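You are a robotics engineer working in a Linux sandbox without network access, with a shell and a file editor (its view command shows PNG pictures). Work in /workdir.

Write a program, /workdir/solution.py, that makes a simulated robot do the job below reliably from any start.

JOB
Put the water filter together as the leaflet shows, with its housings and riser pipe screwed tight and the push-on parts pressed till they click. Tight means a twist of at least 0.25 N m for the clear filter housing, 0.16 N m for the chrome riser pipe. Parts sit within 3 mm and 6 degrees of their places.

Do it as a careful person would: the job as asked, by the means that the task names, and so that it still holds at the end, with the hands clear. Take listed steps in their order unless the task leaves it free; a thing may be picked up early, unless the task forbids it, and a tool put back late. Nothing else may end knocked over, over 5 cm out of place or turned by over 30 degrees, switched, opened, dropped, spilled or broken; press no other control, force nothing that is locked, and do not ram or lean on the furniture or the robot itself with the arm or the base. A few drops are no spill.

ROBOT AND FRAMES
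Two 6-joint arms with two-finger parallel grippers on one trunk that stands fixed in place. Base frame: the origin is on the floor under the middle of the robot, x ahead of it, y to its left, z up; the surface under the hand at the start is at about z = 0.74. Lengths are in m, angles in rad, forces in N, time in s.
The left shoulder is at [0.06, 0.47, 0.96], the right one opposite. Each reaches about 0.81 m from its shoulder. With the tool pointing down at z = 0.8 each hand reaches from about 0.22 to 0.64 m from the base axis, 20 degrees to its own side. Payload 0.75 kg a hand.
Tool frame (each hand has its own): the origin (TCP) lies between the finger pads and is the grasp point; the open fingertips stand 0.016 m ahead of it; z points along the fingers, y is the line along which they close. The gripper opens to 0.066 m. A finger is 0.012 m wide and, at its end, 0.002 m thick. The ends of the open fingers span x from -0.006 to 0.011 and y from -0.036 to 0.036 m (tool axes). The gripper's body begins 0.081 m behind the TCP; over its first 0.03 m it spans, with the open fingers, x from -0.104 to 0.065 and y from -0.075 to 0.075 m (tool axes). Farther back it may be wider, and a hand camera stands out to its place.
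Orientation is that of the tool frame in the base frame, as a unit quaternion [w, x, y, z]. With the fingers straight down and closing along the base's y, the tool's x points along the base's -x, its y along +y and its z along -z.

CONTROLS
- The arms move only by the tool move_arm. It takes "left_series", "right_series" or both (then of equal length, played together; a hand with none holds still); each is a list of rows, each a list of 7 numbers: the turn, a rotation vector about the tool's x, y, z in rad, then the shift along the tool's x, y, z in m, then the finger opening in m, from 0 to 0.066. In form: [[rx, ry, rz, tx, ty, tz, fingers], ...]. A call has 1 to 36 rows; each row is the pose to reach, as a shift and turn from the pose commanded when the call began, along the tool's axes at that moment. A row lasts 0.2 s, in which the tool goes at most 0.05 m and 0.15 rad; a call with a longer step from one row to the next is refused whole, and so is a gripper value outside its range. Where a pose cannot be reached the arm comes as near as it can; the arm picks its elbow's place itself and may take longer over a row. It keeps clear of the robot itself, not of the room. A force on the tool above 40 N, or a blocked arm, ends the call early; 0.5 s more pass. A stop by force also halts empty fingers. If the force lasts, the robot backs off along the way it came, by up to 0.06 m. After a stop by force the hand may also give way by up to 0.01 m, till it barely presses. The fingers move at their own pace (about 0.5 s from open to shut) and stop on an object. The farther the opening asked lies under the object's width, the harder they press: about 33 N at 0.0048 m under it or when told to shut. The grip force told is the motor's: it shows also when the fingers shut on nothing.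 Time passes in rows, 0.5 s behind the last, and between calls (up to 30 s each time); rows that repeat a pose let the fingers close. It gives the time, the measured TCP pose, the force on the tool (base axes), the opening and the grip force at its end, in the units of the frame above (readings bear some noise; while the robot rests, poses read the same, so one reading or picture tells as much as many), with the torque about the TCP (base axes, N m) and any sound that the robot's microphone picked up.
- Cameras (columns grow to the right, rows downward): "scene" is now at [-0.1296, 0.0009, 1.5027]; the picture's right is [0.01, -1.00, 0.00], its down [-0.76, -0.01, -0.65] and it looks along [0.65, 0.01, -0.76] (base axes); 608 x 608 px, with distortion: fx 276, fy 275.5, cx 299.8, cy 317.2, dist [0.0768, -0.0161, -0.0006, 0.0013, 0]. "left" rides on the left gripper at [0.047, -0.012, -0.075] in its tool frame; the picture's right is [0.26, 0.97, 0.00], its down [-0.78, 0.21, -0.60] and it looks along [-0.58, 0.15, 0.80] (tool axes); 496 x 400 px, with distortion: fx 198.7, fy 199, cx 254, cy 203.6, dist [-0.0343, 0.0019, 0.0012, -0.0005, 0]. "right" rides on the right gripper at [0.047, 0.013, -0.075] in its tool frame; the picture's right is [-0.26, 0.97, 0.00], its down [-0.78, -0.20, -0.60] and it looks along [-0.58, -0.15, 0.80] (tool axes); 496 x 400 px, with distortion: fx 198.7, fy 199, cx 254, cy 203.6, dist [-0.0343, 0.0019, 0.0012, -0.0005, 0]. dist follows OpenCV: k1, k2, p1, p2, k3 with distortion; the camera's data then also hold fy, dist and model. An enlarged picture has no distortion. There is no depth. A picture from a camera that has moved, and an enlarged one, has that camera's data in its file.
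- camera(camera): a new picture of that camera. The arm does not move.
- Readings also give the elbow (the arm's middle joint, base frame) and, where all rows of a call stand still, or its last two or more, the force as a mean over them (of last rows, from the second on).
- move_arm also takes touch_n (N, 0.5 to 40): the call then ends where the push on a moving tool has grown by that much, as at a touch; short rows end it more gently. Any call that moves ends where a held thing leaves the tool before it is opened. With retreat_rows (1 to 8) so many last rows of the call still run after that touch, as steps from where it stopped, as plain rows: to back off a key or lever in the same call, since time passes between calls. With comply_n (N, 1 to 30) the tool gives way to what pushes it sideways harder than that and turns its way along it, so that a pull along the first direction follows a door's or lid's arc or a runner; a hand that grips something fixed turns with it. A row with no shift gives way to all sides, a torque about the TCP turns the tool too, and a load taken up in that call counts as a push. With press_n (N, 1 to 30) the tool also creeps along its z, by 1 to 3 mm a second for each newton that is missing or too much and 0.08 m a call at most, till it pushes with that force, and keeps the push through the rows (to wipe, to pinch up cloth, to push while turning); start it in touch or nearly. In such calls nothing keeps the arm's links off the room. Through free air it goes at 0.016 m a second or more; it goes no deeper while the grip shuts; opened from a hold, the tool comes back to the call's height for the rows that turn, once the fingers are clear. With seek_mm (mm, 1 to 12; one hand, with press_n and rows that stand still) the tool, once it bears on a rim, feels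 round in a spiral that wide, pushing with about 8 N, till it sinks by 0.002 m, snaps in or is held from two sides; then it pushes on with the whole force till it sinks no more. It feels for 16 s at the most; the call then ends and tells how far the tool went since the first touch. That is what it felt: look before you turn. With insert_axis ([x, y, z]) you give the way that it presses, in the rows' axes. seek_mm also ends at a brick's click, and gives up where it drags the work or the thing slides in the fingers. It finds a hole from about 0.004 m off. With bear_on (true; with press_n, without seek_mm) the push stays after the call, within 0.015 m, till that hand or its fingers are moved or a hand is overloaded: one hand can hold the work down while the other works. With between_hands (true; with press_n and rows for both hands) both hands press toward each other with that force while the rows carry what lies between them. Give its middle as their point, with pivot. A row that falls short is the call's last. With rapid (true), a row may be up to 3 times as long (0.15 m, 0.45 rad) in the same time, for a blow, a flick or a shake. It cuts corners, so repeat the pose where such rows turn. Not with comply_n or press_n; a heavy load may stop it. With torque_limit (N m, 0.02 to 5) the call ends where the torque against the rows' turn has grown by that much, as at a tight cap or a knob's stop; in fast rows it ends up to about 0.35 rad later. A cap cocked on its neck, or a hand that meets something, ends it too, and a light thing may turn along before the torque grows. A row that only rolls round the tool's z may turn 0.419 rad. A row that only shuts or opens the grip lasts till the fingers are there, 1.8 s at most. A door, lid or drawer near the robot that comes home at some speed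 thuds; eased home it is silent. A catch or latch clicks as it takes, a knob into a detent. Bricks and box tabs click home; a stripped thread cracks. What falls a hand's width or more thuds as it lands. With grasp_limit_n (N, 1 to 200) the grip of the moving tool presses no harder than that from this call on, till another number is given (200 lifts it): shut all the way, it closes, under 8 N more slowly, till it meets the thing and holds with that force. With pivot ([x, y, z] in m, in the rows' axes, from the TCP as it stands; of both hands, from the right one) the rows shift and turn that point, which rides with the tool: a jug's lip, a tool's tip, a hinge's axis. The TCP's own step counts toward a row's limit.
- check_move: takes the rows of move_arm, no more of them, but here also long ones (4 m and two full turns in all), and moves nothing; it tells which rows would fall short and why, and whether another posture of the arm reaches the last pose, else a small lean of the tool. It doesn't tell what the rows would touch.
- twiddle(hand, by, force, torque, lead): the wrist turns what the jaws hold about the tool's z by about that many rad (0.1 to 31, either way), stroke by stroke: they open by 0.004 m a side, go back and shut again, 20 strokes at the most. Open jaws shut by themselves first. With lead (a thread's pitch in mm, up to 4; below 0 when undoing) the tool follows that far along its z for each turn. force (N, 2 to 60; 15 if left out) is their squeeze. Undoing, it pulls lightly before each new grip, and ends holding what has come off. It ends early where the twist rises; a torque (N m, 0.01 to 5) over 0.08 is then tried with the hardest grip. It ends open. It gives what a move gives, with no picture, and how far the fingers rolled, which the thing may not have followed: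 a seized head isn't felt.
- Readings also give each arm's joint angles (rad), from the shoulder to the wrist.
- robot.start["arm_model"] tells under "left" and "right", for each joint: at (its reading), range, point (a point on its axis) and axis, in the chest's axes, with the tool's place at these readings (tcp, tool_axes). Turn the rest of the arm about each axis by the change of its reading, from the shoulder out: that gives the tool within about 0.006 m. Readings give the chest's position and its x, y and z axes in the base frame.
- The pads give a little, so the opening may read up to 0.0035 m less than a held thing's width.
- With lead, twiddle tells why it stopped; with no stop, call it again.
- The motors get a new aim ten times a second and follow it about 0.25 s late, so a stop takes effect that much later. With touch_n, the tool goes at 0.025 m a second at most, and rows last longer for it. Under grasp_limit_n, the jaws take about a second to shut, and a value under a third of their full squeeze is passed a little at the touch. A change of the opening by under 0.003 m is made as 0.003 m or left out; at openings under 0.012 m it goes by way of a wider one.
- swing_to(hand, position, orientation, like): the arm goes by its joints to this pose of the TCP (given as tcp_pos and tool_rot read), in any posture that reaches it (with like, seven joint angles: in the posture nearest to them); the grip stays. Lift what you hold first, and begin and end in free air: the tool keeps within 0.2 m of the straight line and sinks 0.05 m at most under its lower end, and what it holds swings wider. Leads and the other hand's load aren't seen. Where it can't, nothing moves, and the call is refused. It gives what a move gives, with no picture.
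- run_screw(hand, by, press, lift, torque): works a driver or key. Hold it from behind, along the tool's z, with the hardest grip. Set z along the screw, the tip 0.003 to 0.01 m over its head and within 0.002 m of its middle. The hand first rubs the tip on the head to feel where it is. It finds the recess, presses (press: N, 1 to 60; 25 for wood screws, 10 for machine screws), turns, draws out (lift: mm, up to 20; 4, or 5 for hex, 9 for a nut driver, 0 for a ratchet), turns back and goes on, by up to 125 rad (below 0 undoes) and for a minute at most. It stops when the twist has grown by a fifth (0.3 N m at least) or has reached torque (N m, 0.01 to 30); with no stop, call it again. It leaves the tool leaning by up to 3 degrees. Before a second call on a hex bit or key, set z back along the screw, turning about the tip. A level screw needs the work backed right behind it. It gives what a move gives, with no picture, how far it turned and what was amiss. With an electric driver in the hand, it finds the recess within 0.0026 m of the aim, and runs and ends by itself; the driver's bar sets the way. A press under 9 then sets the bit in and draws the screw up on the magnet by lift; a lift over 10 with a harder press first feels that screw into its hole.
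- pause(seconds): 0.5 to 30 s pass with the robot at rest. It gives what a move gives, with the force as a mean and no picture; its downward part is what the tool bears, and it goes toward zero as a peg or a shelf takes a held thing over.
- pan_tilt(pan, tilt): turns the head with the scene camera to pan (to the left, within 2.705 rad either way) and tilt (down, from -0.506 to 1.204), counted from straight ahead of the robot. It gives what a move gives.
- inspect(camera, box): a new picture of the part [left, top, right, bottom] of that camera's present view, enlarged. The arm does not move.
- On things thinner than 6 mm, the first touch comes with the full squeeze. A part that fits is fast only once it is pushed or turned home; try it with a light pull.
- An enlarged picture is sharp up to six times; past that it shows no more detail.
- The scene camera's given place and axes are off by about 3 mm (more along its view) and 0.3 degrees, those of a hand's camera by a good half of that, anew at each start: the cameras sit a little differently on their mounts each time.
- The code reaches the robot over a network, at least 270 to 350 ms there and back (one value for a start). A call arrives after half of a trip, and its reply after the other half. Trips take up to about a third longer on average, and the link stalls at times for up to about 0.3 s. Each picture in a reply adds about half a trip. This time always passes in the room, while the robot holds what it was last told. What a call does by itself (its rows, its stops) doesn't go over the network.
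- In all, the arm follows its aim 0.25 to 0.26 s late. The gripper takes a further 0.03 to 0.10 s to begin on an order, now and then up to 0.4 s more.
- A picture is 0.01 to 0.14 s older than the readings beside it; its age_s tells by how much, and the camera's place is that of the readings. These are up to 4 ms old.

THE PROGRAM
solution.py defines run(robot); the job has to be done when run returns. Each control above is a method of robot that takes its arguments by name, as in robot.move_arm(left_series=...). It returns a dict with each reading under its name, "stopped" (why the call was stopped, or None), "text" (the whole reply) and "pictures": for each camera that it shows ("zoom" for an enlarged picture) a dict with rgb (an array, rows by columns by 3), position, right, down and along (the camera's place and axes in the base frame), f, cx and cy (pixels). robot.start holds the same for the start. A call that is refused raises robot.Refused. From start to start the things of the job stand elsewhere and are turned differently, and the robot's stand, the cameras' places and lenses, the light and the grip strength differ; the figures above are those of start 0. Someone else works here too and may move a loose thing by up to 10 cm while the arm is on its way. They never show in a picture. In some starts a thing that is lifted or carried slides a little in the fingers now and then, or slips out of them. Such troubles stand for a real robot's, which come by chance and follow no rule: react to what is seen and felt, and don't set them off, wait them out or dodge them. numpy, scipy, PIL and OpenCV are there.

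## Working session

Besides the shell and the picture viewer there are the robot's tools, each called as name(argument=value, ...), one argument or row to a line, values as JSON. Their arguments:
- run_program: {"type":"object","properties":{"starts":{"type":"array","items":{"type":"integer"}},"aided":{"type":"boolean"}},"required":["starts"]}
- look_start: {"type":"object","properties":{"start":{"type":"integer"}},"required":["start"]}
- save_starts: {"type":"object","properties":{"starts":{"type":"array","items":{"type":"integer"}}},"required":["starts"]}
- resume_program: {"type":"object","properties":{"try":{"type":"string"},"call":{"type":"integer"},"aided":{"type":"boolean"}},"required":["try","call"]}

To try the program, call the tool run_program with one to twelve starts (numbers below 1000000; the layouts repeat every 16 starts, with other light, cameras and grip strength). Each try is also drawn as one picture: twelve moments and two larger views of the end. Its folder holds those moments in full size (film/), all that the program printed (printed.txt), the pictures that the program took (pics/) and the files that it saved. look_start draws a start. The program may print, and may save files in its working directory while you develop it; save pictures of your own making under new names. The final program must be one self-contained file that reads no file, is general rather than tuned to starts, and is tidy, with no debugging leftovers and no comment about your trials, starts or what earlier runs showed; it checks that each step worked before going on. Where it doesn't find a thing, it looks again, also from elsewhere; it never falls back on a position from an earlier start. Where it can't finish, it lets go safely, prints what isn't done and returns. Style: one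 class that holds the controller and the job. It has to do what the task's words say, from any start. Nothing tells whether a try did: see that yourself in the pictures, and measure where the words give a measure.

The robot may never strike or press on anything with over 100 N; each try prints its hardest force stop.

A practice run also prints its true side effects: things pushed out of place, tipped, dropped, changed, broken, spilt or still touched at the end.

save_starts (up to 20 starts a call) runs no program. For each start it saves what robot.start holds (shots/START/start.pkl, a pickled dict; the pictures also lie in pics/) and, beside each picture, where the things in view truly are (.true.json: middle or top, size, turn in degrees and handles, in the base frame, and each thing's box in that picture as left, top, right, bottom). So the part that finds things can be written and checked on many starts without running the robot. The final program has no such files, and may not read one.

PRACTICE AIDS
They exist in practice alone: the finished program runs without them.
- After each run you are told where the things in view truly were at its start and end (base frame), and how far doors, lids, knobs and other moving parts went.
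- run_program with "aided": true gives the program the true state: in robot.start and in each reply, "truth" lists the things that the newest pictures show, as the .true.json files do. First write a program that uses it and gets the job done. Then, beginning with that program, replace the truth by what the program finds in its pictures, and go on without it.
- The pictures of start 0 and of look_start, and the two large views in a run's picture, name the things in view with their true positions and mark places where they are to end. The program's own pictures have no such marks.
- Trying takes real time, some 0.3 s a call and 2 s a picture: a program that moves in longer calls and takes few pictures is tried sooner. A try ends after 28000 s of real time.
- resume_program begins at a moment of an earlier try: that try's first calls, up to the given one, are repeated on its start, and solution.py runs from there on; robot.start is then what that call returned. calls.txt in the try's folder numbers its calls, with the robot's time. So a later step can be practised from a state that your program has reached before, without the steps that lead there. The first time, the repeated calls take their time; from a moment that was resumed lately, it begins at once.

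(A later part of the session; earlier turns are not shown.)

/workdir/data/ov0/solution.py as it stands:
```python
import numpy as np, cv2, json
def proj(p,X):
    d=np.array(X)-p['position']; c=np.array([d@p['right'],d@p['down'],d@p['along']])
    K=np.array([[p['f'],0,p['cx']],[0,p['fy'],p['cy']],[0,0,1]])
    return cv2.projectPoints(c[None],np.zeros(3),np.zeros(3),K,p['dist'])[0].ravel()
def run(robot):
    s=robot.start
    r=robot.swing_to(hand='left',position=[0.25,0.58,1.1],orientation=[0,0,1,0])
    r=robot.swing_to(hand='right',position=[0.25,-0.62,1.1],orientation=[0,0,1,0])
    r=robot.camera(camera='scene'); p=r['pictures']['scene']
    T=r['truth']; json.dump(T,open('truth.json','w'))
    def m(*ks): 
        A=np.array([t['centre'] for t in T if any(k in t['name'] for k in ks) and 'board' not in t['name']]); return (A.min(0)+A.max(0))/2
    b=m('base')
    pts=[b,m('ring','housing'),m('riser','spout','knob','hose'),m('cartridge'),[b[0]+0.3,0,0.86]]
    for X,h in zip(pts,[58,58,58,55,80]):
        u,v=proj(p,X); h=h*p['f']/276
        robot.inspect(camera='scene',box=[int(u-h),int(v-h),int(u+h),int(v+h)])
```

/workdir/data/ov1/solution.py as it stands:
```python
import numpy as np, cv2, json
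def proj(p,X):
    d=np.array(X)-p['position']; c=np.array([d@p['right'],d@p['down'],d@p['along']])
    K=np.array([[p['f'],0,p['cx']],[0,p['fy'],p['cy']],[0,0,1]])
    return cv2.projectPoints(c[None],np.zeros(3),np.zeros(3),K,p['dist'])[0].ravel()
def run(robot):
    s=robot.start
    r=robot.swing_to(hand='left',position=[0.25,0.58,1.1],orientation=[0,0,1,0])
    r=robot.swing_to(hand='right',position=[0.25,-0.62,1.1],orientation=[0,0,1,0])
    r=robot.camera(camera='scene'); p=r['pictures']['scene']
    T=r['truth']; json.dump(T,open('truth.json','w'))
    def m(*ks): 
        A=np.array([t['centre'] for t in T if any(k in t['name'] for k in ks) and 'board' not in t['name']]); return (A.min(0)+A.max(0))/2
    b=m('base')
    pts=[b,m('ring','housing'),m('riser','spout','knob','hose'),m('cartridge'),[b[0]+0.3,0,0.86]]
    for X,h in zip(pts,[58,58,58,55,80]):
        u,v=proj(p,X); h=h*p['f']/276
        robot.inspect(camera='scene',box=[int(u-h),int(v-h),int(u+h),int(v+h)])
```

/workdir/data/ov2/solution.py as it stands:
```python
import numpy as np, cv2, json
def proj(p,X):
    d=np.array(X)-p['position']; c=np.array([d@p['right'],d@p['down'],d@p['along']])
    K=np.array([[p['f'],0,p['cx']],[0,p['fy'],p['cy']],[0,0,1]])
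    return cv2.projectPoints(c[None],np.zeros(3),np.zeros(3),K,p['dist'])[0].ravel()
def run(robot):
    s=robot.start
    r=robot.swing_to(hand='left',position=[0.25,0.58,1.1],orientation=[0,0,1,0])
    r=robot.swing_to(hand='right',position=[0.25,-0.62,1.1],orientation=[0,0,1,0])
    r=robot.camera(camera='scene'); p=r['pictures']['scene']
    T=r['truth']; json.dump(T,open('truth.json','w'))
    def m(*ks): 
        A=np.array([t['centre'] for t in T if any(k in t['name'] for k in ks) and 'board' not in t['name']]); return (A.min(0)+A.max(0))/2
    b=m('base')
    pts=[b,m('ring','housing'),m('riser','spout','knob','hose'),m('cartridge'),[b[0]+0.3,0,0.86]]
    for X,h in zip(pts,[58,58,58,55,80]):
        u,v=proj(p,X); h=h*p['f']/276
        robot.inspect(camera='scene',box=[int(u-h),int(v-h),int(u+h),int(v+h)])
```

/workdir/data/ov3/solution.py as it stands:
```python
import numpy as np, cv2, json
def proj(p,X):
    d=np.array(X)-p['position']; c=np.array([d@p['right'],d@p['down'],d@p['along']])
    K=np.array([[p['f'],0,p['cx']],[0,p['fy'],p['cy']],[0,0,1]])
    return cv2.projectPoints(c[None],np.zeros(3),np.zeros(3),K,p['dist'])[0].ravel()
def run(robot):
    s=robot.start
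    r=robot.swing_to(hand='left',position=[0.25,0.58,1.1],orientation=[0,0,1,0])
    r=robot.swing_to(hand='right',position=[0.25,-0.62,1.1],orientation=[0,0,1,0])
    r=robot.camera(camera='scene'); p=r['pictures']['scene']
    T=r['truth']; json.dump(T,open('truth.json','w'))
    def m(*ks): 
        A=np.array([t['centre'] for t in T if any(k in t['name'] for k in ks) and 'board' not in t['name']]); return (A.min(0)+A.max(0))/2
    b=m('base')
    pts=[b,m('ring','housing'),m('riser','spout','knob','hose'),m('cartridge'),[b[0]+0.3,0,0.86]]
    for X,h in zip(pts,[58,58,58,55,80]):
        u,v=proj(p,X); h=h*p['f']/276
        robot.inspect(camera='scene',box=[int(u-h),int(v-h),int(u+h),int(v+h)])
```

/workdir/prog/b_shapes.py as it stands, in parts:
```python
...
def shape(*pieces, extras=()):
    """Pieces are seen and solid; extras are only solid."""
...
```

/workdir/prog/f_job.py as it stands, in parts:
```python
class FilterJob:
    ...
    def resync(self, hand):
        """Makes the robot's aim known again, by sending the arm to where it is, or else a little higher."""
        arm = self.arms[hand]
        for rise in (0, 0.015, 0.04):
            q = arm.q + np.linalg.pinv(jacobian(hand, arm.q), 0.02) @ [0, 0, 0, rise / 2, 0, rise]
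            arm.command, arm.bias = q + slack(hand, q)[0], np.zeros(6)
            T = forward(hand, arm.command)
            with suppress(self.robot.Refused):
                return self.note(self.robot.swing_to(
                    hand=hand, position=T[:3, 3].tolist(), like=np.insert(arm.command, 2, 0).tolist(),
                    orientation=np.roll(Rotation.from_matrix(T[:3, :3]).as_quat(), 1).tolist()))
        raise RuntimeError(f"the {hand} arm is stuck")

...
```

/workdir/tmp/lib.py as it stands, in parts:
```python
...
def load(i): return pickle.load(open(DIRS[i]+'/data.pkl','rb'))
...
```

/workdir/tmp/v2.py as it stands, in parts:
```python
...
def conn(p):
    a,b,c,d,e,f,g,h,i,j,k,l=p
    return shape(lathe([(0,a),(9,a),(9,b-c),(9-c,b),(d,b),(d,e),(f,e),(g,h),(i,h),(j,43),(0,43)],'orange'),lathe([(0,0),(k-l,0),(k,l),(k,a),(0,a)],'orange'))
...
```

run_program(
  starts=[48,49,50,51,52,53,54,55,56,57],
)

```text
start 48: the program ran to its end; ended at 1730 s after 920 calls; force stops 0; side effects: none; picture: runs/050_start48/film.png
truly, at the start (base frame, m): white filter base middle [0.436, 0.074, 0.764], turned -168.0 degrees; red seal ring middle [0.362, 0.417, 0.757], turned 101.0 degrees; white sediment cartridge middle [0.511, -0.276, 0.788], turned 48.0 degrees; red seal ring middle [0.377, 0.34, 0.757], turned 101.0 degrees; black carbon cartridge middle [0.573, -0.324, 0.788], turned 89.0 degrees; red seal ring middle [0.391, 0.264, 0.757], turned 101.0 degrees; green mineral cartridge middle [0.632, -0.122, 0.78], turned 44.0 degrees; clear filter housing middle [0.457, 0.421, 0.774], turned -16.0 degrees; clear filter housing middle [0.505, 0.364, 0.793], turned 101.0 degrees; clear filter housing middle [0.481, 0.295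, 0.774], turned 90.0 degrees; chrome riser pipe middle [0.441, -0.253, 0.759], turned -98.0 degrees; chrome swivel spout middle [0.387, -0.354, 0.757], turned -108.0 degrees; blue tap knob middle [0.47, -0.336, 0.756], turned 129.0 degrees; orange hose connector middle [0.49, -0.22, 0.757], turned 30.0 degrees; beige cartridge board middle [0.445, -0.275, 0.751], turned -90.0 degrees; green housing board middle [0.446, 0.353, 0.747], turned -79.0 degrees
truly, at the end (base frame, m): white filter base middle [0.434, 0.078, 0.764], turned -166.0 degrees; red seal ring middle [0.358, 0.06, 0.772], turned -141.0 degrees; white sediment cartridge middle [0.51, 0.097, 0.81], turned -174.0 degrees; red seal ring middle [0.434, 0.077, 0.772], turned -80.0 degrees; black carbon cartridge middle [0.435, 0.078, 0.81], turned 52.0 degrees; red seal ring middle [0.51, 0.097, 0.772], turned 22.0 degrees; green mineral cartridge middle [0.359, 0.059, 0.81], turned 43.0 degrees; clear filter housing middle [0.434, 0.078, 0.819], turned 59.0 degrees; clear filter housing middle [0.51, 0.097, 0.819], turned 35.0 degrees; clear filter housing middle [0.359, 0.059, 0.819], turned -139.0 degrees; chrome riser pipe middle [0.301, 0.044, 0.814], turned -91.0 degrees; chrome swivel spout middle [0.295, 0.068, 0.865], turned -166.0 degrees; blue tap knob middle [0.301, 0.044, 0.882], turned 162.0 degrees; orange hose connector middle [0.566, 0.111, 0.794], turned 98.0 degrees
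The water filter is assembled.

start 49: the program ran to its end; ended at 1843 s after 1056 calls; force stops 0; side effects: none; picture: runs/050_start49/film.png
truly, at the start (base frame, m): white filter base middle [0.467, -0.016, 0.764], turned -135.0 degrees; red seal ring middle [0.321, 0.396, 0.757], turned 83.0 degrees; white sediment cartridge middle [0.503, -0.252, 0.788], turned 8.0 degrees; red seal ring middle [0.312, 0.318, 0.757], turned 83.0 degrees; black carbon cartridge middle [0.521, -0.413, 0.788], turned 126.0 degrees; red seal ring middle [0.303, 0.241, 0.757], turned 83.0 degrees; green mineral cartridge middle [0.568, -0.279, 0.78], turned 73.0 degrees; clear filter housing middle [0.45, 0.381, 0.793], turned 83.0 degrees; clear filter housing middle [0.441, 0.303, 0.793], turned 83.0 degrees; clear filter housing middle [0.432, 0.226, 0.793], turned 83.0 degrees; chrome riser pipe middle [0.281, -0.374, 0.759], turned 74.0 degrees; chrome swivel spout middle [0.316, -0.474, 0.749], turned 27.0 degrees; blue tap knob middle [0.442, -0.231, 0.756], turned -51.0 degrees; orange hose connector middle [0.426, -0.477, 0.749], turned 134.0 degrees; beige cartridge board middle [0.399, -0.324, 0.751], turned -91.0 degrees; green housing board middle [0.382, 0.31, 0.747], turned -97.0 degrees
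truly, at the end (base frame, m): white filter base middle [0.46, -0.008, 0.764], turned -130.0 degrees; red seal ring middle [0.509, 0.052, 0.772], turned -44.0 degrees; white sediment cartridge middle [0.51, 0.051, 0.81], turned 117.0 degrees; red seal ring middle [0.409, -0.068, 0.772], turned 2.0 degrees; black carbon cartridge middle [0.46, -0.008, 0.81], turned 101.0 degrees; red seal ring middle [0.459, -0.008, 0.772], turned 7.0 degrees; green mineral cartridge middle [0.409, -0.068, 0.81], turned -11.0 degrees; clear filter housing middle [0.409, -0.068, 0.819], turned -13.0 degrees; clear filter housing middle [0.46, -0.008, 0.819], turned 159.0 degrees; clear filter housing middle [0.51, 0.051, 0.819], turned -23.0 degrees; chrome riser pipe middle [0.371, -0.114, 0.814], turned -73.0 degrees; chrome swivel spout middle [0.353, -0.097, 0.865], turned -132.0 degrees; blue tap knob middle [0.371, -0.114, 0.882], turned -134.0 degrees; orange hose connector middle [0.547, 0.096, 0.794], turned -121.0 degrees
Trying again: stopped in row 1 (left hand): the held thing left the tool; the commanded pose is now the measured one.
The water filter is assembled.

start 50: the program ran to its end; ended at 2112 s after 1248 calls; force stops 0; side effects: none; picture: runs/050_start50/film.png
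truly, at the start (base frame, m): white filter base middle [0.521, -0.017, 0.764], turned -5.0 degrees; red seal ring middle [0.426, 0.35, 0.757], turned 85.0 degrees; white sediment cartridge middle [0.563, -0.3, 0.788], turned -119.0 degrees; red seal ring middle [0.419, 0.273, 0.757], turned 85.0 degrees; black carbon cartridge middle [0.611, -0.398, 0.788], turned 16.0 degrees; red seal ring middle [0.412, 0.195, 0.757], turned 85.0 degrees; green mineral cartridge middle [0.672, -0.162, 0.78], turned 89.0 degrees; clear filter housing middle [0.555, 0.338, 0.793], turned 85.0 degrees; clear filter housing middle [0.548, 0.261, 0.793], turned 85.0 degrees; clear filter housing middle [0.501, 0.203, 0.774], turned 35.0 degrees; chrome riser pipe middle [0.516, -0.36, 0.759], turned -17.0 degrees; chrome swivel spout middle [0.334, -0.276, 0.754], turned 158.0 degrees; blue tap knob middle [0.434, -0.231, 0.756], turned 99.0 degrees; orange hose connector middle [0.374, -0.242, 0.757], turned -100.0 degrees; beige cartridge board middle [0.495, -0.325, 0.751], turned -90.0 degrees; green housing board middle [0.488, 0.266, 0.747], turned -95.0 degrees
truly, at the end (base frame, m): white filter base middle [0.487, -0.039, 0.764], turned -42.0 degrees; red seal ring middle [0.546, -0.092, 0.772], turned 99.0 degrees; white sediment cartridge middle [0.429, 0.013, 0.81], turned -146.0 degrees; red seal ring middle [0.43, 0.013, 0.772], turned 41.0 degrees; black carbon cartridge middle [0.487, -0.04, 0.81], turned 19.0 degrees; red seal ring middle [0.487, -0.038, 0.772], turned 38.0 degrees; green mineral cartridge middle [0.545, -0.092, 0.81], turned 63.0 degrees; clear filter housing middle [0.487, -0.039, 0.819], turned 71.0 degrees; clear filter housing middle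 [0.429, 0.013, 0.819], turned 19.0 degrees; clear filter housing middle [0.545, -0.092, 0.819], turned 53.0 degrees; chrome riser pipe middle [0.589, -0.132, 0.814], turned -99.0 degrees; chrome swivel spout middle [0.573, -0.15, 0.865], turned -43.0 degrees; blue tap knob middle [0.589, -0.132, 0.882], turned 57.0 degrees; orange hose connector middle [0.386, 0.052, 0.794], turned 14.0 degrees
The water filter is assembled.

start 51: the program ran to its end; ended at 2337 s after 1358 calls; force stops 0; side effects: none; picture: runs/050_start51/film.png
truly, at the start (base frame, m): white filter base middle [0.57, -0.076, 0.764], turned 25.0 degrees; red seal ring middle [0.496, 0.364, 0.757], turned 78.0 degrees; white sediment cartridge middle [0.674, -0.414, 0.788], turned -72.0 degrees; red seal ring middle [0.479, 0.287, 0.757], turned 78.0 degrees; black carbon cartridge middle [0.811, -0.38, 0.78], turned -66.0 degrees; red seal ring middle [0.463, 0.211, 0.757], turned 78.0 degrees; green mineral cartridge middle [0.665, -0.345, 0.788], turned 172.0 degrees; clear filter housing middle [0.608, 0.352, 0.776], turned -76.0 degrees; clear filter housing middle [0.606, 0.26, 0.793], turned 78.0 degrees; clear filter housing middle [0.565, 0.195, 0.774], turned 15.0 degrees; chrome riser pipe middle [0.51, -0.252, 0.759], turned 135.0 degrees; chrome swivel spout middle [0.431, -0.435, 0.758], turned -137.0 degrees; blue tap knob middle [0.48, -0.32, 0.756], turned 158.0 degrees; orange hose connector middle [0.605, -0.361, 0.757], turned 47.0 degrees
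truly, at the end (base frame, m): white filter base middle [0.502, 0.0, 0.764], turned 62.0 degrees; red seal ring middle [0.539, 0.07, 0.772], turned -60.0 degrees; white sediment cartridge middle [0.466, -0.069, 0.81], turned -8.0 degrees; red seal ring middle [0.503, 0.0, 0.772], turned -7.0 degrees; black carbon cartridge middle [0.502, 0.0, 0.81], turned -76.0 degrees; red seal ring middle [0.466, -0.069, 0.772], turned 28.0 degrees; green mineral cartridge middle [0.539, 0.068, 0.81], turned -79.0 degrees; clear filter housing middle [0.466, -0.069, 0.819], turned 135.0 degrees; clear filter housing middle [0.539, 0.069, 0.819], turned 106.0 degrees; clear filter housing middle [0.502, 0.0, 0.819], turned 163.0 degrees; chrome riser pipe middle [0.567, 0.122, 0.814], turned 88.0 degrees; chrome swivel spout middle [0.588, 0.111, 0.865], turned 62.0 degrees; blue tap knob middle [0.567, 0.122, 0.882], turned -47.0 degrees; orange hose connector middle [0.439, -0.12, 0.794], turned -155.0 degrees
Trying again: the right arm fell short.
Trying again: the right arm fell short.
Trying again: the right arm fell short.
The water filter is assembled.

start 52: the program ran to its end; ended at 1874 s after 1053 calls; force stops 0; side effects: none; picture: runs/050_start52/film.png
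truly, at the start (base frame, m): white filter base middle [0.535, -0.057, 0.764], turned -168.0 degrees; red seal ring middle [0.398, 0.327, 0.757], turned 90.0 degrees; white sediment cartridge middle [0.566, -0.345, 0.788], turned -151.0 degrees; red seal ring middle [0.398, 0.249, 0.757], turned 90.0 degrees; black carbon cartridge middle [0.608, -0.468, 0.788], turned -157.0 degrees; red seal ring middle [0.399, 0.171, 0.757], turned 90.0 degrees; green mineral cartridge middle [0.681, -0.245, 0.78], turned 32.0 degrees; clear filter housing middle [0.528, 0.328, 0.793], turned 90.0 degrees; clear filter housing middle [0.528, 0.25, 0.793], turned 90.0 degrees; clear filter housing middle [0.529, 0.172, 0.793], turned 90.0 degrees; chrome riser pipe middle [0.517, -0.285, 0.761], turned 74.0 degrees; chrome swivel spout middle [0.489, -0.456, 0.757], turned 164.0 degrees; blue tap knob middle [0.372, -0.392, 0.756], turned 168.0 degrees; orange hose connector middle [0.446, -0.384, 0.757], turned -71.0 degrees; beige cartridge board middle [0.49, -0.372, 0.751], turned -92.0 degrees; green housing board middle [0.468, 0.249, 0.747], turned -90.0 degrees
truly, at the end (base frame, m): white filter base middle [0.513, -0.01, 0.764], turned -148.0 degrees; red seal ring middle [0.579, 0.032, 0.772], turned 30.0 degrees; white sediment cartridge middle [0.579, 0.031, 0.81], turned -44.0 degrees; red seal ring middle [0.514, -0.01, 0.772], turned -3.0 degrees; black carbon cartridge middle [0.513, -0.01, 0.81], turned -172.0 degrees; red seal ring middle [0.446, -0.051, 0.772], turned 57.0 degrees; green mineral cartridge middle [0.447, -0.051, 0.81], turned 5.0 degrees; clear filter housing middle [0.579, 0.032, 0.819], turned 98.0 degrees; clear filter housing middle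 [0.513, -0.01, 0.819], turned 150.0 degrees; clear filter housing middle [0.447, -0.051, 0.819], turned 43.0 degrees; chrome riser pipe middle [0.396, -0.083, 0.814], turned 177.0 degrees; chrome swivel spout middle [0.384, -0.063, 0.865], turned -149.0 degrees; blue tap knob middle [0.396, -0.083, 0.882], turned 154.0 degrees; orange hose connector middle [0.628, 0.063, 0.794], turned 52.0 degrees
The water filter is assembled.

start 53: the program ran to its end; ended at 2261 s after 1234 calls; force stops 0; side effects: none; picture: runs/050_start53/film.png
truly, at the start (base frame, m): white filter base middle [0.533, 0.02, 0.764], turned 172.0 degrees; red seal ring middle [0.41, 0.338, 0.757], turned 98.0 degrees; white sediment cartridge middle [0.794, -0.376, 0.78], turned -6.0 degrees; red seal ring middle [0.42, 0.261, 0.757], turned 98.0 degrees; black carbon cartridge middle [0.687, -0.308, 0.78], turned -133.0 degrees; red seal ring middle [0.43, 0.184, 0.757], turned 98.0 degrees; green mineral cartridge middle [0.674, -0.238, 0.78], turned -116.0 degrees; clear filter housing middle [0.516, 0.336, 0.774], turned -21.0 degrees; clear filter housing middle [0.549, 0.278, 0.793], turned 98.0 degrees; clear filter housing middle [0.559, 0.201, 0.793], turned 98.0 degrees; chrome riser pipe middle [0.526, -0.259, 0.759], turned -140.0 degrees; chrome swivel spout middle [0.356, -0.383, 0.757], turned 68.0 degrees; blue tap knob middle [0.417, -0.214, 0.756], turned 17.0 degrees; orange hose connector middle [0.375, -0.432, 0.76], turned -5.0 degrees; green housing board middle [0.489, 0.27, 0.747], turned -82.0 degrees
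truly, at the end (base frame, m): white filter base middle [0.518, -0.04, 0.764], turned 149.0 degrees; red seal ring middle [0.587, -0.081, 0.772], turned 111.0 degrees; white sediment cartridge middle [0.585, -0.081, 0.81], turned 54.0 degrees; red seal ring middle [0.519, -0.04, 0.772], turned 39.0 degrees; black carbon cartridge middle [0.519, -0.04, 0.81], turned -134.0 degrees; red seal ring middle [0.452, -0.002, 0.772], turned 63.0 degrees; green mineral cartridge middle [0.451, -0.001, 0.81], turned -116.0 degrees; clear filter housing middle [0.586, -0.08, 0.819], turned 161.0 degrees; clear filter housing middle [0.451, -0.001, 0.819], turned 32.0 degrees; clear filter housing middle [0.518, -0.04, 0.819], turned -24.0 degrees; chrome riser pipe middle [0.4, 0.03, 0.814], turned 170.0 degrees; chrome swivel spout middle [0.412, 0.051, 0.865], turned 149.0 degrees; blue tap knob middle [0.4, 0.03, 0.882], turned 31.0 degrees
The water filter is assembled.

start 54: the program ran to its end; ended at 1729 s after 943 calls; force stops 0; side effects: none; picture: runs/050_start54/film.png
truly, at the start (base frame, m): white filter base middle [0.372, 0.029, 0.764], turned -112.0 degrees; red seal ring middle [0.299, 0.423, 0.757], turned 88.0 degrees; white sediment cartridge middle [0.485, -0.203, 0.788], turned 96.0 degrees; red seal ring middle [0.297, 0.345, 0.757], turned 88.0 degrees; black carbon cartridge middle [0.583, -0.177, 0.78], turned 4.0 degrees; red seal ring middle [0.294, 0.267, 0.757], turned 88.0 degrees; green mineral cartridge middle [0.508, -0.128, 0.78], turned -63.0 degrees; clear filter housing middle [0.429, 0.419, 0.793], turned 88.0 degrees; clear filter housing middle [0.427, 0.341, 0.793], turned 88.0 degrees; clear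 filter housing middle [0.424, 0.263, 0.793], turned 88.0 degrees; chrome riser pipe middle [0.328, -0.297, 0.759], turned 53.0 degrees; chrome swivel spout middle [0.383, -0.248, 0.757], turned -38.0 degrees; blue tap knob middle [0.375, -0.395, 0.756], turned 9.0 degrees; orange hose connector middle [0.399, -0.307, 0.757], turned 154.0 degrees; green housing board middle [0.367, 0.343, 0.747], turned -92.0 degrees; beige cartridge board middle [0.359, -0.293, 0.751], turned -89.0 degrees
truly, at the end (base frame, m): white filter base middle [0.371, 0.028, 0.764], turned -112.0 degrees; red seal ring middle [0.371, 0.028, 0.772], turned -87.0 degrees; white sediment cartridge middle [0.401, 0.101, 0.81], turned 134.0 degrees; red seal ring middle [0.4, 0.1, 0.772], turned -146.0 degrees; black carbon cartridge middle [0.371, 0.028, 0.81], turned 27.0 degrees; red seal ring middle [0.343, -0.044, 0.772], turned 6.0 degrees; green mineral cartridge middle [0.342, -0.044, 0.81], turned 51.0 degrees; clear filter housing middle [0.342, -0.044, 0.819], turned -59.0 degrees; clear filter housing middle [0.371, 0.028, 0.819], turned -75.0 degrees; clear filter housing middle [0.401, 0.101, 0.819], turned -35.0 degrees; chrome riser pipe middle [0.319, -0.099, 0.814], turned -52.0 degrees; chrome swivel spout middle [0.297, -0.09, 0.865], turned -113.0 degrees; blue tap knob middle [0.319, -0.099, 0.882], turned -56.0 degrees; orange hose connector middle [0.422, 0.154, 0.794], turned 50.0 degrees; green housing board middle [0.365, 0.342, 0.747], turned -92.0 degrees
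Trying again: stopped in row 27 (left hand): the held thing left the tool; the commanded pose is now the measured one.
Trying again: stopped in row 5 (left hand): the held thing left the tool; the commanded pose is now the measured one.
The water filter is assembled.

start 55: the program ran to its end; ended at 2052 s after 1204 calls; force stops 0; side effects: none; picture: runs/050_start55/film.png
truly, at the start (base frame, m): white filter base middle [0.488, 0.139, 0.764], turned -174.0 degrees; red seal ring middle [0.355, 0.446, 0.757], turned 85.0 degrees; white sediment cartridge middle [0.712, -0.298, 0.78], turned 47.0 degrees; red seal ring middle [0.349, 0.369, 0.757], turned 85.0 degrees; black carbon cartridge middle [0.567, -0.366, 0.788], turned 8.0 degrees; red seal ring middle [0.343, 0.291, 0.757], turned 85.0 degrees; green mineral cartridge middle [0.641, -0.265, 0.78], turned -38.0 degrees; clear filter housing middle [0.485, 0.436, 0.793], turned 85.0 degrees; clear filter housing middle [0.479, 0.358, 0.793], turned 85.0 degrees; clear filter housing middle [0.472, 0.28, 0.793], turned 85.0 degrees; chrome riser pipe middle [0.461, -0.299, 0.759], turned -98.0 degrees; chrome swivel spout middle [0.405, -0.325, 0.757], turned 104.0 degrees; blue tap knob middle [0.337, -0.388, 0.756], turned 83.0 degrees; orange hose connector middle [0.442, -0.214, 0.757], turned 117.0 degrees; beige cartridge board middle [0.434, -0.301, 0.751], turned -86.0 degrees; green housing board middle [0.419, 0.363, 0.747], turned -95.0 degrees
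truly, at the end (base frame, m): white filter base middle [0.493, 0.099, 0.764], turned -157.0 degrees; red seal ring middle [0.565, 0.129, 0.772], turned 11.0 degrees; white sediment cartridge middle [0.566, 0.129, 0.81], turned 159.0 degrees; red seal ring middle [0.494, 0.099, 0.772], turned -56.0 degrees; black carbon cartridge middle [0.493, 0.099, 0.81], turned -15.0 degrees; red seal ring middle [0.422, 0.068, 0.772], turned -26.0 degrees; green mineral cartridge middle [0.421, 0.068, 0.81], turned -18.0 degrees; clear filter housing middle [0.565, 0.129, 0.819], turned 112.0 degrees; clear filter housing middle [0.493, 0.099, 0.819], turned 13.0 degrees; clear filter housing middle [0.421, 0.069, 0.819], turned -123.0 degrees; chrome riser pipe middle [0.366, 0.045, 0.814], turned -177.0 degrees; chrome swivel spout middle [0.356, 0.068, 0.865], turned -157.0 degrees; blue tap knob middle [0.366, 0.045, 0.882], turned 37.0 degrees; orange hose connector middle [0.619, 0.152, 0.794], turned 112.0 degrees
Trying again: stopped in row 1 (right hand): the held thing left the tool; the commanded pose is now the measured one.
The water filter is assembled.

start 56: the program ran to its end; ended at 2212 s after 1252 calls; force stops 0; side effects: none; picture: runs/050_start56/film.png
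truly, at the start (base frame, m): white filter base middle [0.48, -0.066, 0.764], turned 160.0 degrees; red seal ring middle [0.38, 0.377, 0.757], turned 82.0 degrees; white sediment cartridge middle [0.704, -0.374, 0.78], turned 69.0 degrees; red seal ring middle [0.369, 0.3, 0.757], turned 82.0 degrees; black carbon cartridge middle [0.629, -0.218, 0.78], turned -23.0 degrees; red seal ring middle [0.359, 0.223, 0.757], turned 82.0 degrees; green mineral cartridge middle [0.654, -0.293, 0.754], turned 95.0 degrees; clear filter housing middle [0.509, 0.36, 0.793], turned 82.0 degrees; clear filter housing middle [0.452, 0.294, 0.774], turned 1.0 degrees; clear filter housing middle [0.487, 0.205, 0.793], turned 82.0 degrees; chrome riser pipe middle [0.476, -0.257, 0.759], turned -146.0 degrees; chrome swivel spout middle [0.404, -0.383, 0.757], turned 97.0 degrees; blue tap knob middle [0.362, -0.278, 0.756], turned 11.0 degrees; orange hose connector middle [0.317, -0.401, 0.757], turned 137.0 degrees; green housing board middle [0.439, 0.291, 0.747], turned -98.0 degrees; beige cartridge board middle [0.445, -0.325, 0.751], turned -90.0 degrees
truly, at the end (base frame, m): white filter base middle [0.478, -0.069, 0.764], turned 161.0 degrees; red seal ring middle [0.552, -0.094, 0.772], turned 122.0 degrees; white sediment cartridge middle [0.552, -0.094, 0.81], turned 65.0 degrees; red seal ring middle [0.477, -0.069, 0.772], turned -50.0 degrees; black carbon cartridge middle [0.478, -0.069, 0.81], turned -41.0 degrees; red seal ring middle [0.403, -0.044, 0.772], turned 47.0 degrees; green mineral cartridge middle [0.404, -0.043, 0.81], turned -50.0 degrees; clear filter housing middle [0.478, -0.069, 0.819], turned -17.0 degrees; clear filter housing middle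 [0.551, -0.094, 0.819], turned -7.0 degrees; clear filter housing middle [0.404, -0.043, 0.819], turned -2.0 degrees; chrome riser pipe middle [0.347, -0.024, 0.814], turned -177.0 degrees; chrome swivel spout middle [0.355, -0.001, 0.865], turned 161.0 degrees; blue tap knob middle [0.347, -0.024, 0.882], turned 37.0 degrees
Trying again: the connector doesn't go on its seat.
The water filter is assembled.

start 57: the program ran to its end; ended at 1975 s after 1123 calls; force stops 0; side effects: none; picture: runs/050_start57/film.png
truly, at the start (base frame, m): white filter base middle [0.447, -0.037, 0.764], turned -23.0 degrees; red seal ring middle [0.375, 0.36, 0.757], turned 83.0 degrees; white sediment cartridge middle [0.644, -0.259, 0.78], turned 7.0 degrees; red seal ring middle [0.366, 0.283, 0.757], turned 83.0 degrees; black carbon cartridge middle [0.525, -0.291, 0.788], turned 69.0 degrees; red seal ring middle [0.356, 0.206, 0.757], turned 83.0 degrees; green mineral cartridge middle [0.669, -0.354, 0.78], turned 101.0 degrees; clear filter housing middle [0.504, 0.344, 0.793], turned 83.0 degrees; clear filter housing middle [0.494, 0.267, 0.793], turned 83.0 degrees; clear filter housing middle [0.485, 0.189, 0.793], turned 83.0 degrees; chrome riser pipe middle [0.533, -0.421, 0.76], turned -132.0 degrees; chrome swivel spout middle [0.337, -0.405, 0.757], turned -173.0 degrees; blue tap knob middle [0.461, -0.383, 0.756], turned 17.0 degrees; orange hose connector middle [0.372, -0.256, 0.757], turned 50.0 degrees; beige cartridge board middle [0.431, -0.317, 0.751], turned -91.0 degrees; green housing board middle [0.435, 0.274, 0.747], turned -97.0 degrees
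truly, at the end (base frame, m): white filter base middle [0.44, -0.057, 0.764], turned -31.0 degrees; red seal ring middle [0.505, -0.098, 0.772], turned -27.0 degrees; white sediment cartridge middle [0.374, -0.016, 0.81], turned -24.0 degrees; red seal ring middle [0.374, -0.016, 0.772], turned 52.0 degrees; black carbon cartridge middle [0.44, -0.057, 0.81], turned 53.0 degrees; red seal ring middle [0.44, -0.058, 0.772], turned 49.0 degrees; green mineral cartridge middle [0.507, -0.097, 0.81], turned 85.0 degrees; clear filter housing middle [0.44, -0.057, 0.819], turned 135.0 degrees; clear filter housing middle [0.373, -0.017, 0.819], turned -44.0 degrees; clear filter housing middle [0.507, -0.098, 0.819], turned 106.0 degrees; chrome riser pipe middle [0.558, -0.129, 0.814], turned -99.0 degrees; chrome swivel spout middle [0.545, -0.15, 0.865], turned -31.0 degrees; blue tap knob middle [0.558, -0.129, 0.882], turned 15.0 degrees; orange hose connector middle [0.324, 0.013, 0.794], turned 101.0 degrees
The water filter is assembled.
```

View /workdir/runs/050_start53/film.png

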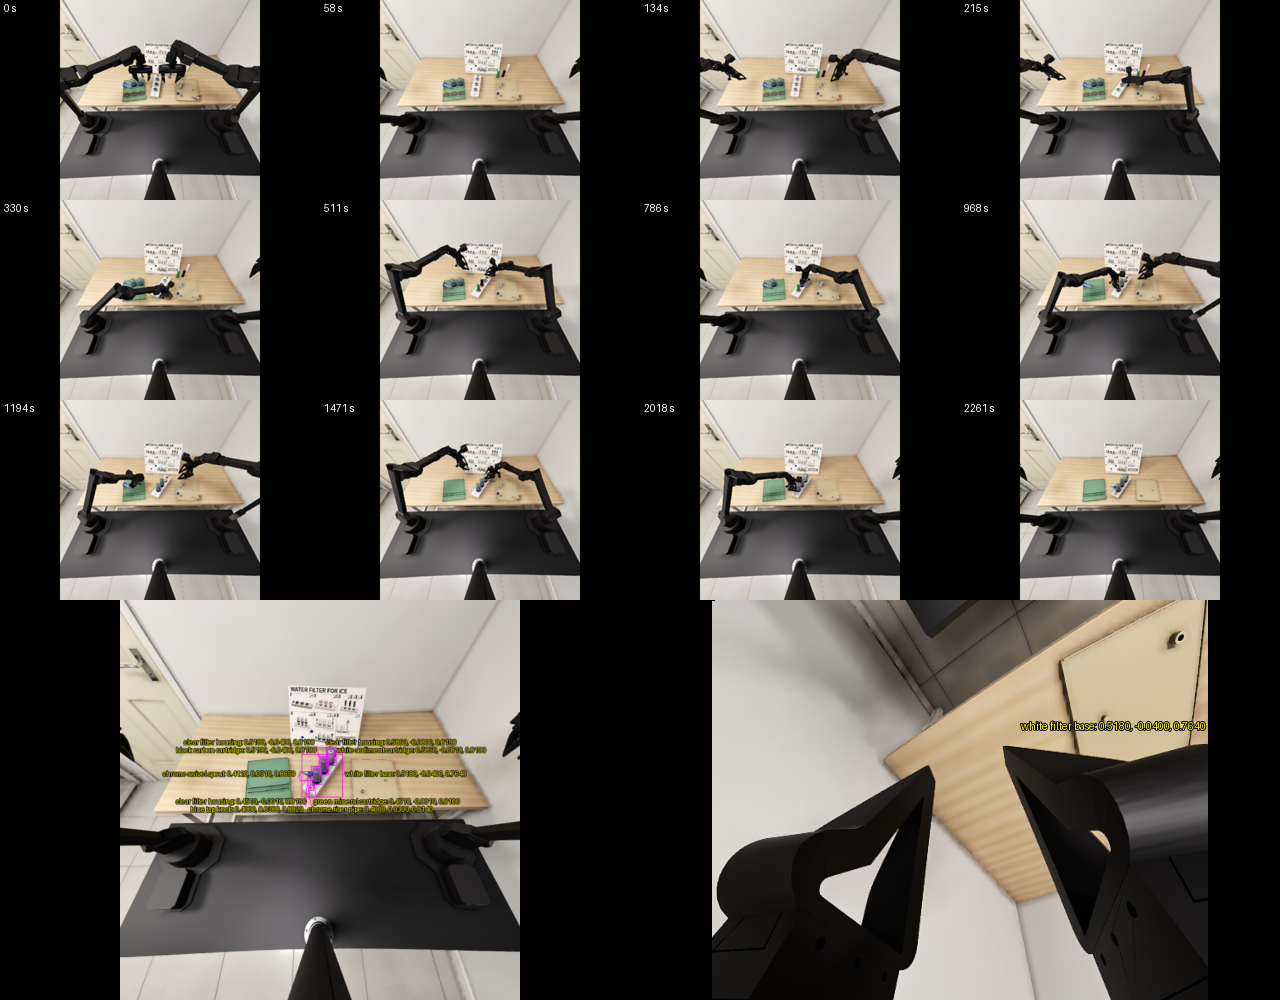

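View /workdir/runs/050_start56/film.png

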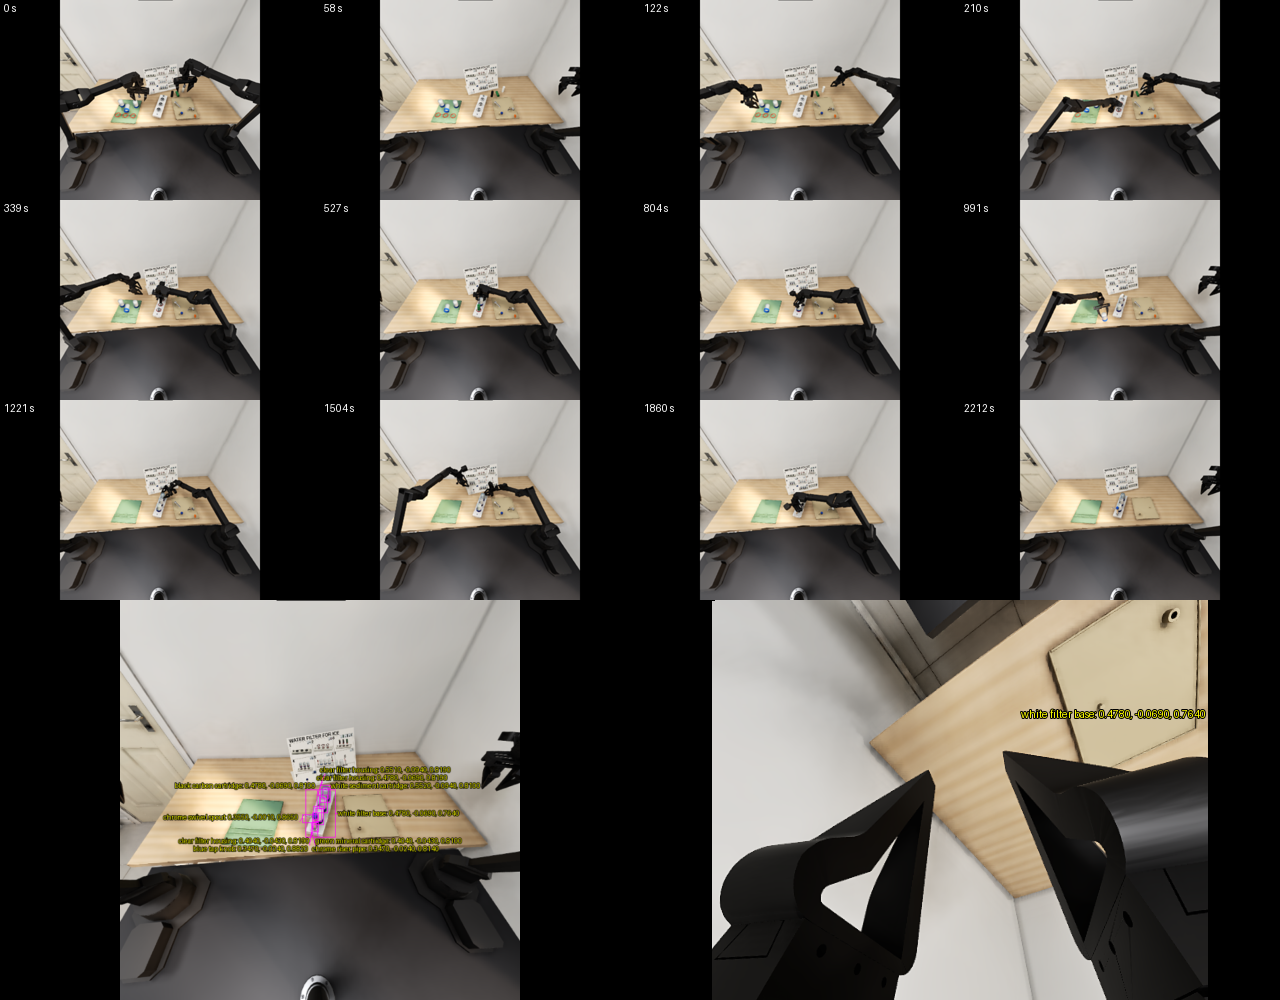

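```bash
cd /workdir && ls runs/050_start53 runs/050_start53/film && ls runs/050_start53/pics | wc -l && ls runs/050_start53/pics | tail -8 && tail -5 runs/050_start53/calls.txt | cut -c1-300; df -h /workdir | tail -1
```

```text
runs/050_start53:
calls.txt
film
film.png
pics
printed.txt
solution.py

runs/050_start53/film:
00_0s.png
01_58s.png
02_134s.png
03_215s.png
04_330s.png
05_511s.png
06_786s.png
07_968s.png
08_1194s.png
09_1471s.png
10_2018s.png
11_2261s.png
566
971_zoom.json
971_zoom.png
978_zoom.json
978_zoom.png
979_zoom.json
979_zoom.png
980_zoom.json
980_zoom.png
1230 2247.8 s inspect
1231 2248.4 s inspect
1232 2249.0 s inspect
1233 2253.9 s move_arm
1234 2261.2 s move_arm
/dev/vda        252G  8.6G   73G  11% /
```

```bash
cd /workdir && for s in 53 56; do ls runs/050_start$s/pics/*.png | sed 's/.*\///' | sort -n | tail -14 | tr '\n' ' '; echo; done; grep -n "def run\b\|def run(\|def verify\|def review\|def final\|def check" solution.py; sed -n '/def carry_out/,$p' prog/f_job.py | head -5; tail -75 prog/f_job.py
```

```text
1262_zoom.png 1263_zoom.png 1273_zoom.png 1274_zoom.png 1275_zoom.png 1277_zoom.png 1278_zoom.png 1279_zoom.png 1287_zoom.png 1288_zoom.png 1289_zoom.png 1302_zoom.png 1303_zoom.png 1304_zoom.png 
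1284_zoom.png 1285_zoom.png 1286_zoom.png 1288_zoom.png 1289_zoom.png 1299_zoom.png 1300_zoom.png 1301_zoom.png 1303_zoom.png 1304_zoom.png 1305_zoom.png 1315_zoom.png 1316_zoom.png 1317_zoom.png 
1647:    def check(self, step, z):
1784:    def review(self, step):
1826:    def run(self):
1859:def run(robot):
        part = step.part
        if step.fast or (step.strokes and 0 < step.turned < step.strokes[0].angle):
            return
        seat = self.seat_of(step, part.seat[2, 3])
        if step.turned:
            stays = seat is None or seat[2, 3] < step.rest - 0.002
        else:
            stays = seat is not None and seat[2, 3] < (step.rest if step.strokes or step.shoulder else step.seat) + 0.002
        if stays:
            return
        part.pose, part.last = None if seat is None else self.base() @ seat, apply(self.base() @ part.seat, part.shape.centre)
        part.seat, step.part, step.turned = None, None, 0

    def recover(self):
        """After a mishap: gets the hands clear and finds out where things are."""
        self.free_hands()
        self.doubt_base(0.003)
        plan = self.survey_table()
        for step in sum(self.steps, []):
            if step.part and not step.done:
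                self.review(step)
        self.survey(plan)

    def set_aside(self, hand):
        """Puts the held part down on a free place."""
        load, maps, options = self.arms[hand].load, obstacles(self.things()), []
        for rest, unsteady in self.rests(load.part, maps, [hand]):
            spun = rest @ rz(AZIMUTHS if load.part.kind != "spout" else np.zeros(1))
            cost = self.effort(hand, spun @ load.grasp, load.width, maps) + unsteady
            options.append((cost.min(), spun[cost.argmin()]))
        self.put_down(hand, min(options, key=lambda option: option[0])[1])

    def prepare(self):
        for hand in HANDS:
            self.resync(hand)
        self.survey_table()
        for hand in HANDS:
            self.calibrate(hand)
        self.survey(self.survey_table())

    def run(self):
        mishaps, ready, lost = 0, False, False
        for _ in range(MOST_MOVES):
            steps = next(([step for step in group if not step.done] for group in self.steps
                          if not all(step.done for step in group)), None)
            if steps is None or mishaps == MOST_MISHAPS:
                break
            try:
                if not ready:
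                    self.prepare()
                    ready = True
                elif lost:
                    self.recover()
                lost = False
                self.advance(steps)
            except (RuntimeError, self.robot.Refused) as mishap:
                print(f"Trying again: {mishap}.")
                mishaps, lost = mishaps + 1, True
                for hand, arm in self.arms.items():
                    arm.unlucky.append(self.tool(hand))
        self.finish()

    def finish(self):
        try:
            self.free_hands()
            for hand in HANDS:
                self.park(hand)
        except (RuntimeError, self.robot.Refused) as mishap:
            print(f"Could not get the hands clear: {mishap}.")
        undone = [step.kind for step in sum(self.steps, []) if not step.done]
        print("Not fitted: " + ", ".join(undone) + "." if undone else "The water filter is assembled.")


def run(robot):
    FilterJob(robot).run()
```

```bash
cd /workdir && cat > tmp/conn.py <<'E'
import json,glob,sys,cv2,numpy as np,os
# crops of the last pictures that show the connector's seat
def crops(d,p,n=6):
    out=[]
    fs=sorted(glob.glob(d+'/pics/*.json'),key=lambda f:int(os.path.basename(f).split('_')[0]))
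    for f in fs[::-1]:
        c=json.load(open(f)); 
        if 'position' not in c: continue
        v=p-np.array(c['position']); z=v@c['along']
        if z<.03: continue
        u=np.array([v@c['right'],v@c['down']])/z*c['f']+[c['cx'],c['cy']]
        im=cv2.imread(f[:-5]+'.png'); h,w=im.shape[:2]; r=.045*c['f']/z
        if not(r*.3<u[0]<w-r*.3 and r*.3<u[1]<h-r*.3) or r<40: continue
        s=110/r; o=cv2.warpAffine(im,np.array([[s,0,110-s*u[0]],[0,s,110-s*u[1]]]),(220,220))
        cv2.putText(o,os.path.basename(f)[:-9],(2,14),0,.5,(0,0,255),1); out.append(o)
        if len(out)==n: break
    return out
rows=[]
for d,b,y in (('runs/050_start53',(.518,-.04),149),('runs/050_start56',(.478,-.069),161)):
    p=np.array([b[0]-.136*np.cos(np.radians(y)),b[1]-.136*np.sin(np.radians(y)),.794])
    o=crops(d,p,18); o+= [np.zeros((220,220,3),np.uint8)]*(18-len(o))
    rows+=[np.hstack(o[i:i+6]) for i in (0,6,12)]
cv2.imwrite('tmp/conn.png',np.vstack(rows))
E
python tmp/conn.py; sed -n '/    def check(self, step, z)/,/    def review/p' prog/f_job.py
```

```text
    def check(self, step, z):
        seat = self.seat_of(step, z)
        if seat is None:
            raise RuntimeError(f"the {step.kind} isn't on its seat")
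        return seat

    def screw(self, step):
        coarse, fine = step.strokes
        if not step.turned:
            self.check(step, step.rest)
        if coarse.angle - step.turned > 0.3:
            self.turn(step, coarse, coarse.angle - step.turned)
        step.fast = self.turn(step, fine, fine.angle)
        if not step.fast:
            raise RuntimeError(f"the {step.kind} doesn't get tight")

    def secure(self, step):
        """Screws or presses a part that has been put on, and checks that it is home."""
        part = step.part
        if step.strokes and not step.fast:
            self.screw(step)
        if step.shoulder and not step.fast:
            self.check(step, step.rest)
            self.push_home(step)
        seat = self.check(step, step.seat)
        if abs(seat[2, 3] - step.seat) > (0.004 if step.fast else 0.002):
            raise RuntimeError(f"the {part.kind} isn't home")
        if part.kind == "spout" and abs(bearing(seat[:3, 0])) > 0.1:
            print("The spout has clicked on askew, and can't be turned any more.")
        if step.strokes:
            self.built_in.append(part)
            self.assembly = shape(*self.assembly.pieces, *[moved(piece, part.seat) for piece in part.shape.pieces])
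        step.done = True

    # ------------------------------------------------------------ bringing the base within reach

    def reach_cost(self, bases):
        """How hard it is to get the parts to their seats with the base at each of these poses."""
        cost = np.zeros(len(bases))
        for step in sum(self.steps, []):
            where, far = apply(bases, np.array([[step.x, 0, 0]]))[:, 0, :2], {}
            for hand in HANDS:
                way = where - SHOULDER[hand][:2]
                aside = abs(wrap(bearing(way) - bearing(where - bases[:, :2, 3])))
                far[hand] = (over(norm(way) - np.minimum(step.reach, step.behind + 0.16 * aside)) / 0.015) ** 2
            hands = [nearest_hand(part.pose[:3, 3]) for part in self.loose(step.kind)] or HANDS
            cost += np.mean([np.minimum(far[hand], far[OTHER[hand]] + 0.6) for hand in hands], 0)
        return cost

    def plan_drag(self):
        """The first of up to three pivots about the base's ends that are worth making: end, angle, hand and grasp."""
        taken = widened(relief(self.things(BASE)), 0.008) > TABLE + 0.002
        taken[:cells(np.array([self.front + 0.005, 0]))[0]] = True
        rim = BASE.hull[(abs(BASE.hull[:, :2]) > [0.153, 0.041]).any(1)][::2]
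        states, options, now = [(0, 0, self.base(), None)], [], self.reach_cost(self.base()[None])[0]
        for _ in range(3 * (now > 3)):
            following = []
            for (_, paid, T, first), end, sense in product(states, (-1, 1), (-1, 1)):
                angles = sense * 0.06 * np.arange(11)
                poses = T @ about(np.array([-end * PIVOT_X, 0, 0]), rz(angles))
                boss = apply(poses, np.array([[end * BOSS_X[2], 0, 0]]))[:, 0, :2]
                within_reach = np.max([np.cumprod(norm(boss - SHOULDER[hand][:2]) < 0.735) for hand in HANDS], 0)
                overlap = taken[cells(apply(poses, rim))].sum(1)
                possible = np.flatnonzero(within_reach * np.cumprod(overlap <= overlap[0]))[2:]
                following += [(paid + 2.5 + 3 * abs(angle) + left, paid + 2.5 + 3 * abs(angle), U, first or (end, angle))
                              for angle, U, left in zip(angles[possible], poses[possible], self.reach_cost(poses[possible]))]
            states = sorted(following, key=lambda state: state[0])[:40]
            options += [(cost, first) for cost, _, _, first in states if cost < now]
        for first in dict.fromkeys(first for _, first in sorted(options)):
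            cost, hand, grasp = self.plan_boss_grip(*first)
            if cost < np.inf:
                return (*first, hand, grasp)
        return None

    def plan_boss_grip(self, end, angle):
        """The cost, the hand and the grasp, in the base's frame, for pulling one end round by its boss."""
        maps, options = obstacles(self.things(BASE)), []
        own = widened(relief([SimpleNamespace(shape=BASE, pose=self.base())]), 0.014)
        turned = self.base() @ about(np.array([-end * PIVOT_X, 0, 0]), rz(angle))
        for hand, lean, roll in product(HANDS, (0.4, 0.6, 0.7, 0.8, 0.9, 1.0), (0, PI)):
            grasp = at(end * BOSS_X[2]) @ rz(AZIMUTHS) @ hold(0.0395, lean, roll, 0.0104)
            cost = 3 * abs(np.sin(AZIMUTHS)) + sum(self.effort(hand, T @ grasp, BOSS_WIDTH, maps) for T in (self.base(), turned))
            cost[depth_in(own, apply(self.base() @ grasp, BODY)) > -0.006] = np.inf
            options.append((cost.min(), hand, grasp[cost.argmin()]))
        return min(options, key=lambda option: option[0])

    def drag(self, end, angle, hand, grasp):
        """Pivots the base about one end, pulling no harder than it takes."""
        pivot, boss, before = np.array([-end * PIVOT_X, 0, 0]), np.array([end * BOSS_X[2], 0, 0]), self.base()
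        self.arms[hand].opening = BOSS_WIDTH + PLAY + 0.004
        self.travel(hand, self.backed(hand, before @ grasp))
        self.views_of_seat(apply(before, boss), 0.25)
        before, turned, newtons = self.base(), 0.0, 7.0
        self.settle(hand, self.backed(hand, before @ grasp, 0.025), 0.001)
        self.move(hand, before @ grasp, 0.008)
        self.grip(hand, 0)
        try:
            while abs(turned) < abs(angle) - 0.015 and newtons < 20 and self.grips(hand, BOSS_WIDTH):
                T = before @ about(pivot, rz(turned + 0.03 * np.sign(angle)))
                command = self.pushing(hand, T @ grasp, newtons * end * np.sign(angle) * T[:3, 1] + 3 * UP)
                self.drive(hand, np.linspace(self.arms[hand].command, command, 4)[1:])
                now = bearing(end * (apply(inv(before) @ self.tool(hand) @ inv(grasp), boss) - pivot))
                newtons, turned = newtons + np.clip(1.5 - 50 * abs(now - turned), -1.5, 1.5), now
        finally:
            self.shift_base(before @ about(pivot, rz(turned)), 0.006)
            self.let_go(hand, BOSS_WIDTH + 0.004)
        self.views_of_seat(self.base()[:3, 3], 0.4)

    # ------------------------------------------------------------ the job

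    def advance(self, steps):
        """Makes one move toward these steps."""
        drag = self.plan_drag() if self.drags < 9 and all(part.seat is None for part in self.parts) else None
        if drag:
            self.drags += 1
            return self.drag(*drag)
        for step in steps:
            if step.part:
                return self.secure(step)
        plan = self.next_plan(steps)
        if not self.take(plan):
            return
        if plan.rest is not None:
            return self.put_down(plan.hand, plan.rest @ rz(plan.spin))
        self.insert(plan.hand, plan.step, plan.spin)
        plan.step.part = plan.part
        self.let_go(plan.hand, plan.width)
        self.secure(plan.step)

    def free_hands(self):
        """Puts down what is held and draws the fingers off what they grip."""
        for hand, arm in self.arms.items():
            if arm.load and self.grips(hand, arm.load.width) and not arm.halted:
                self.set_aside(hand)
            elif arm.load or arm.opening == 0:
                self.let_go(hand, max(self.reading[hand + "_opening"], arm.load.width if arm.load else 0))

    def review(self, step):
```

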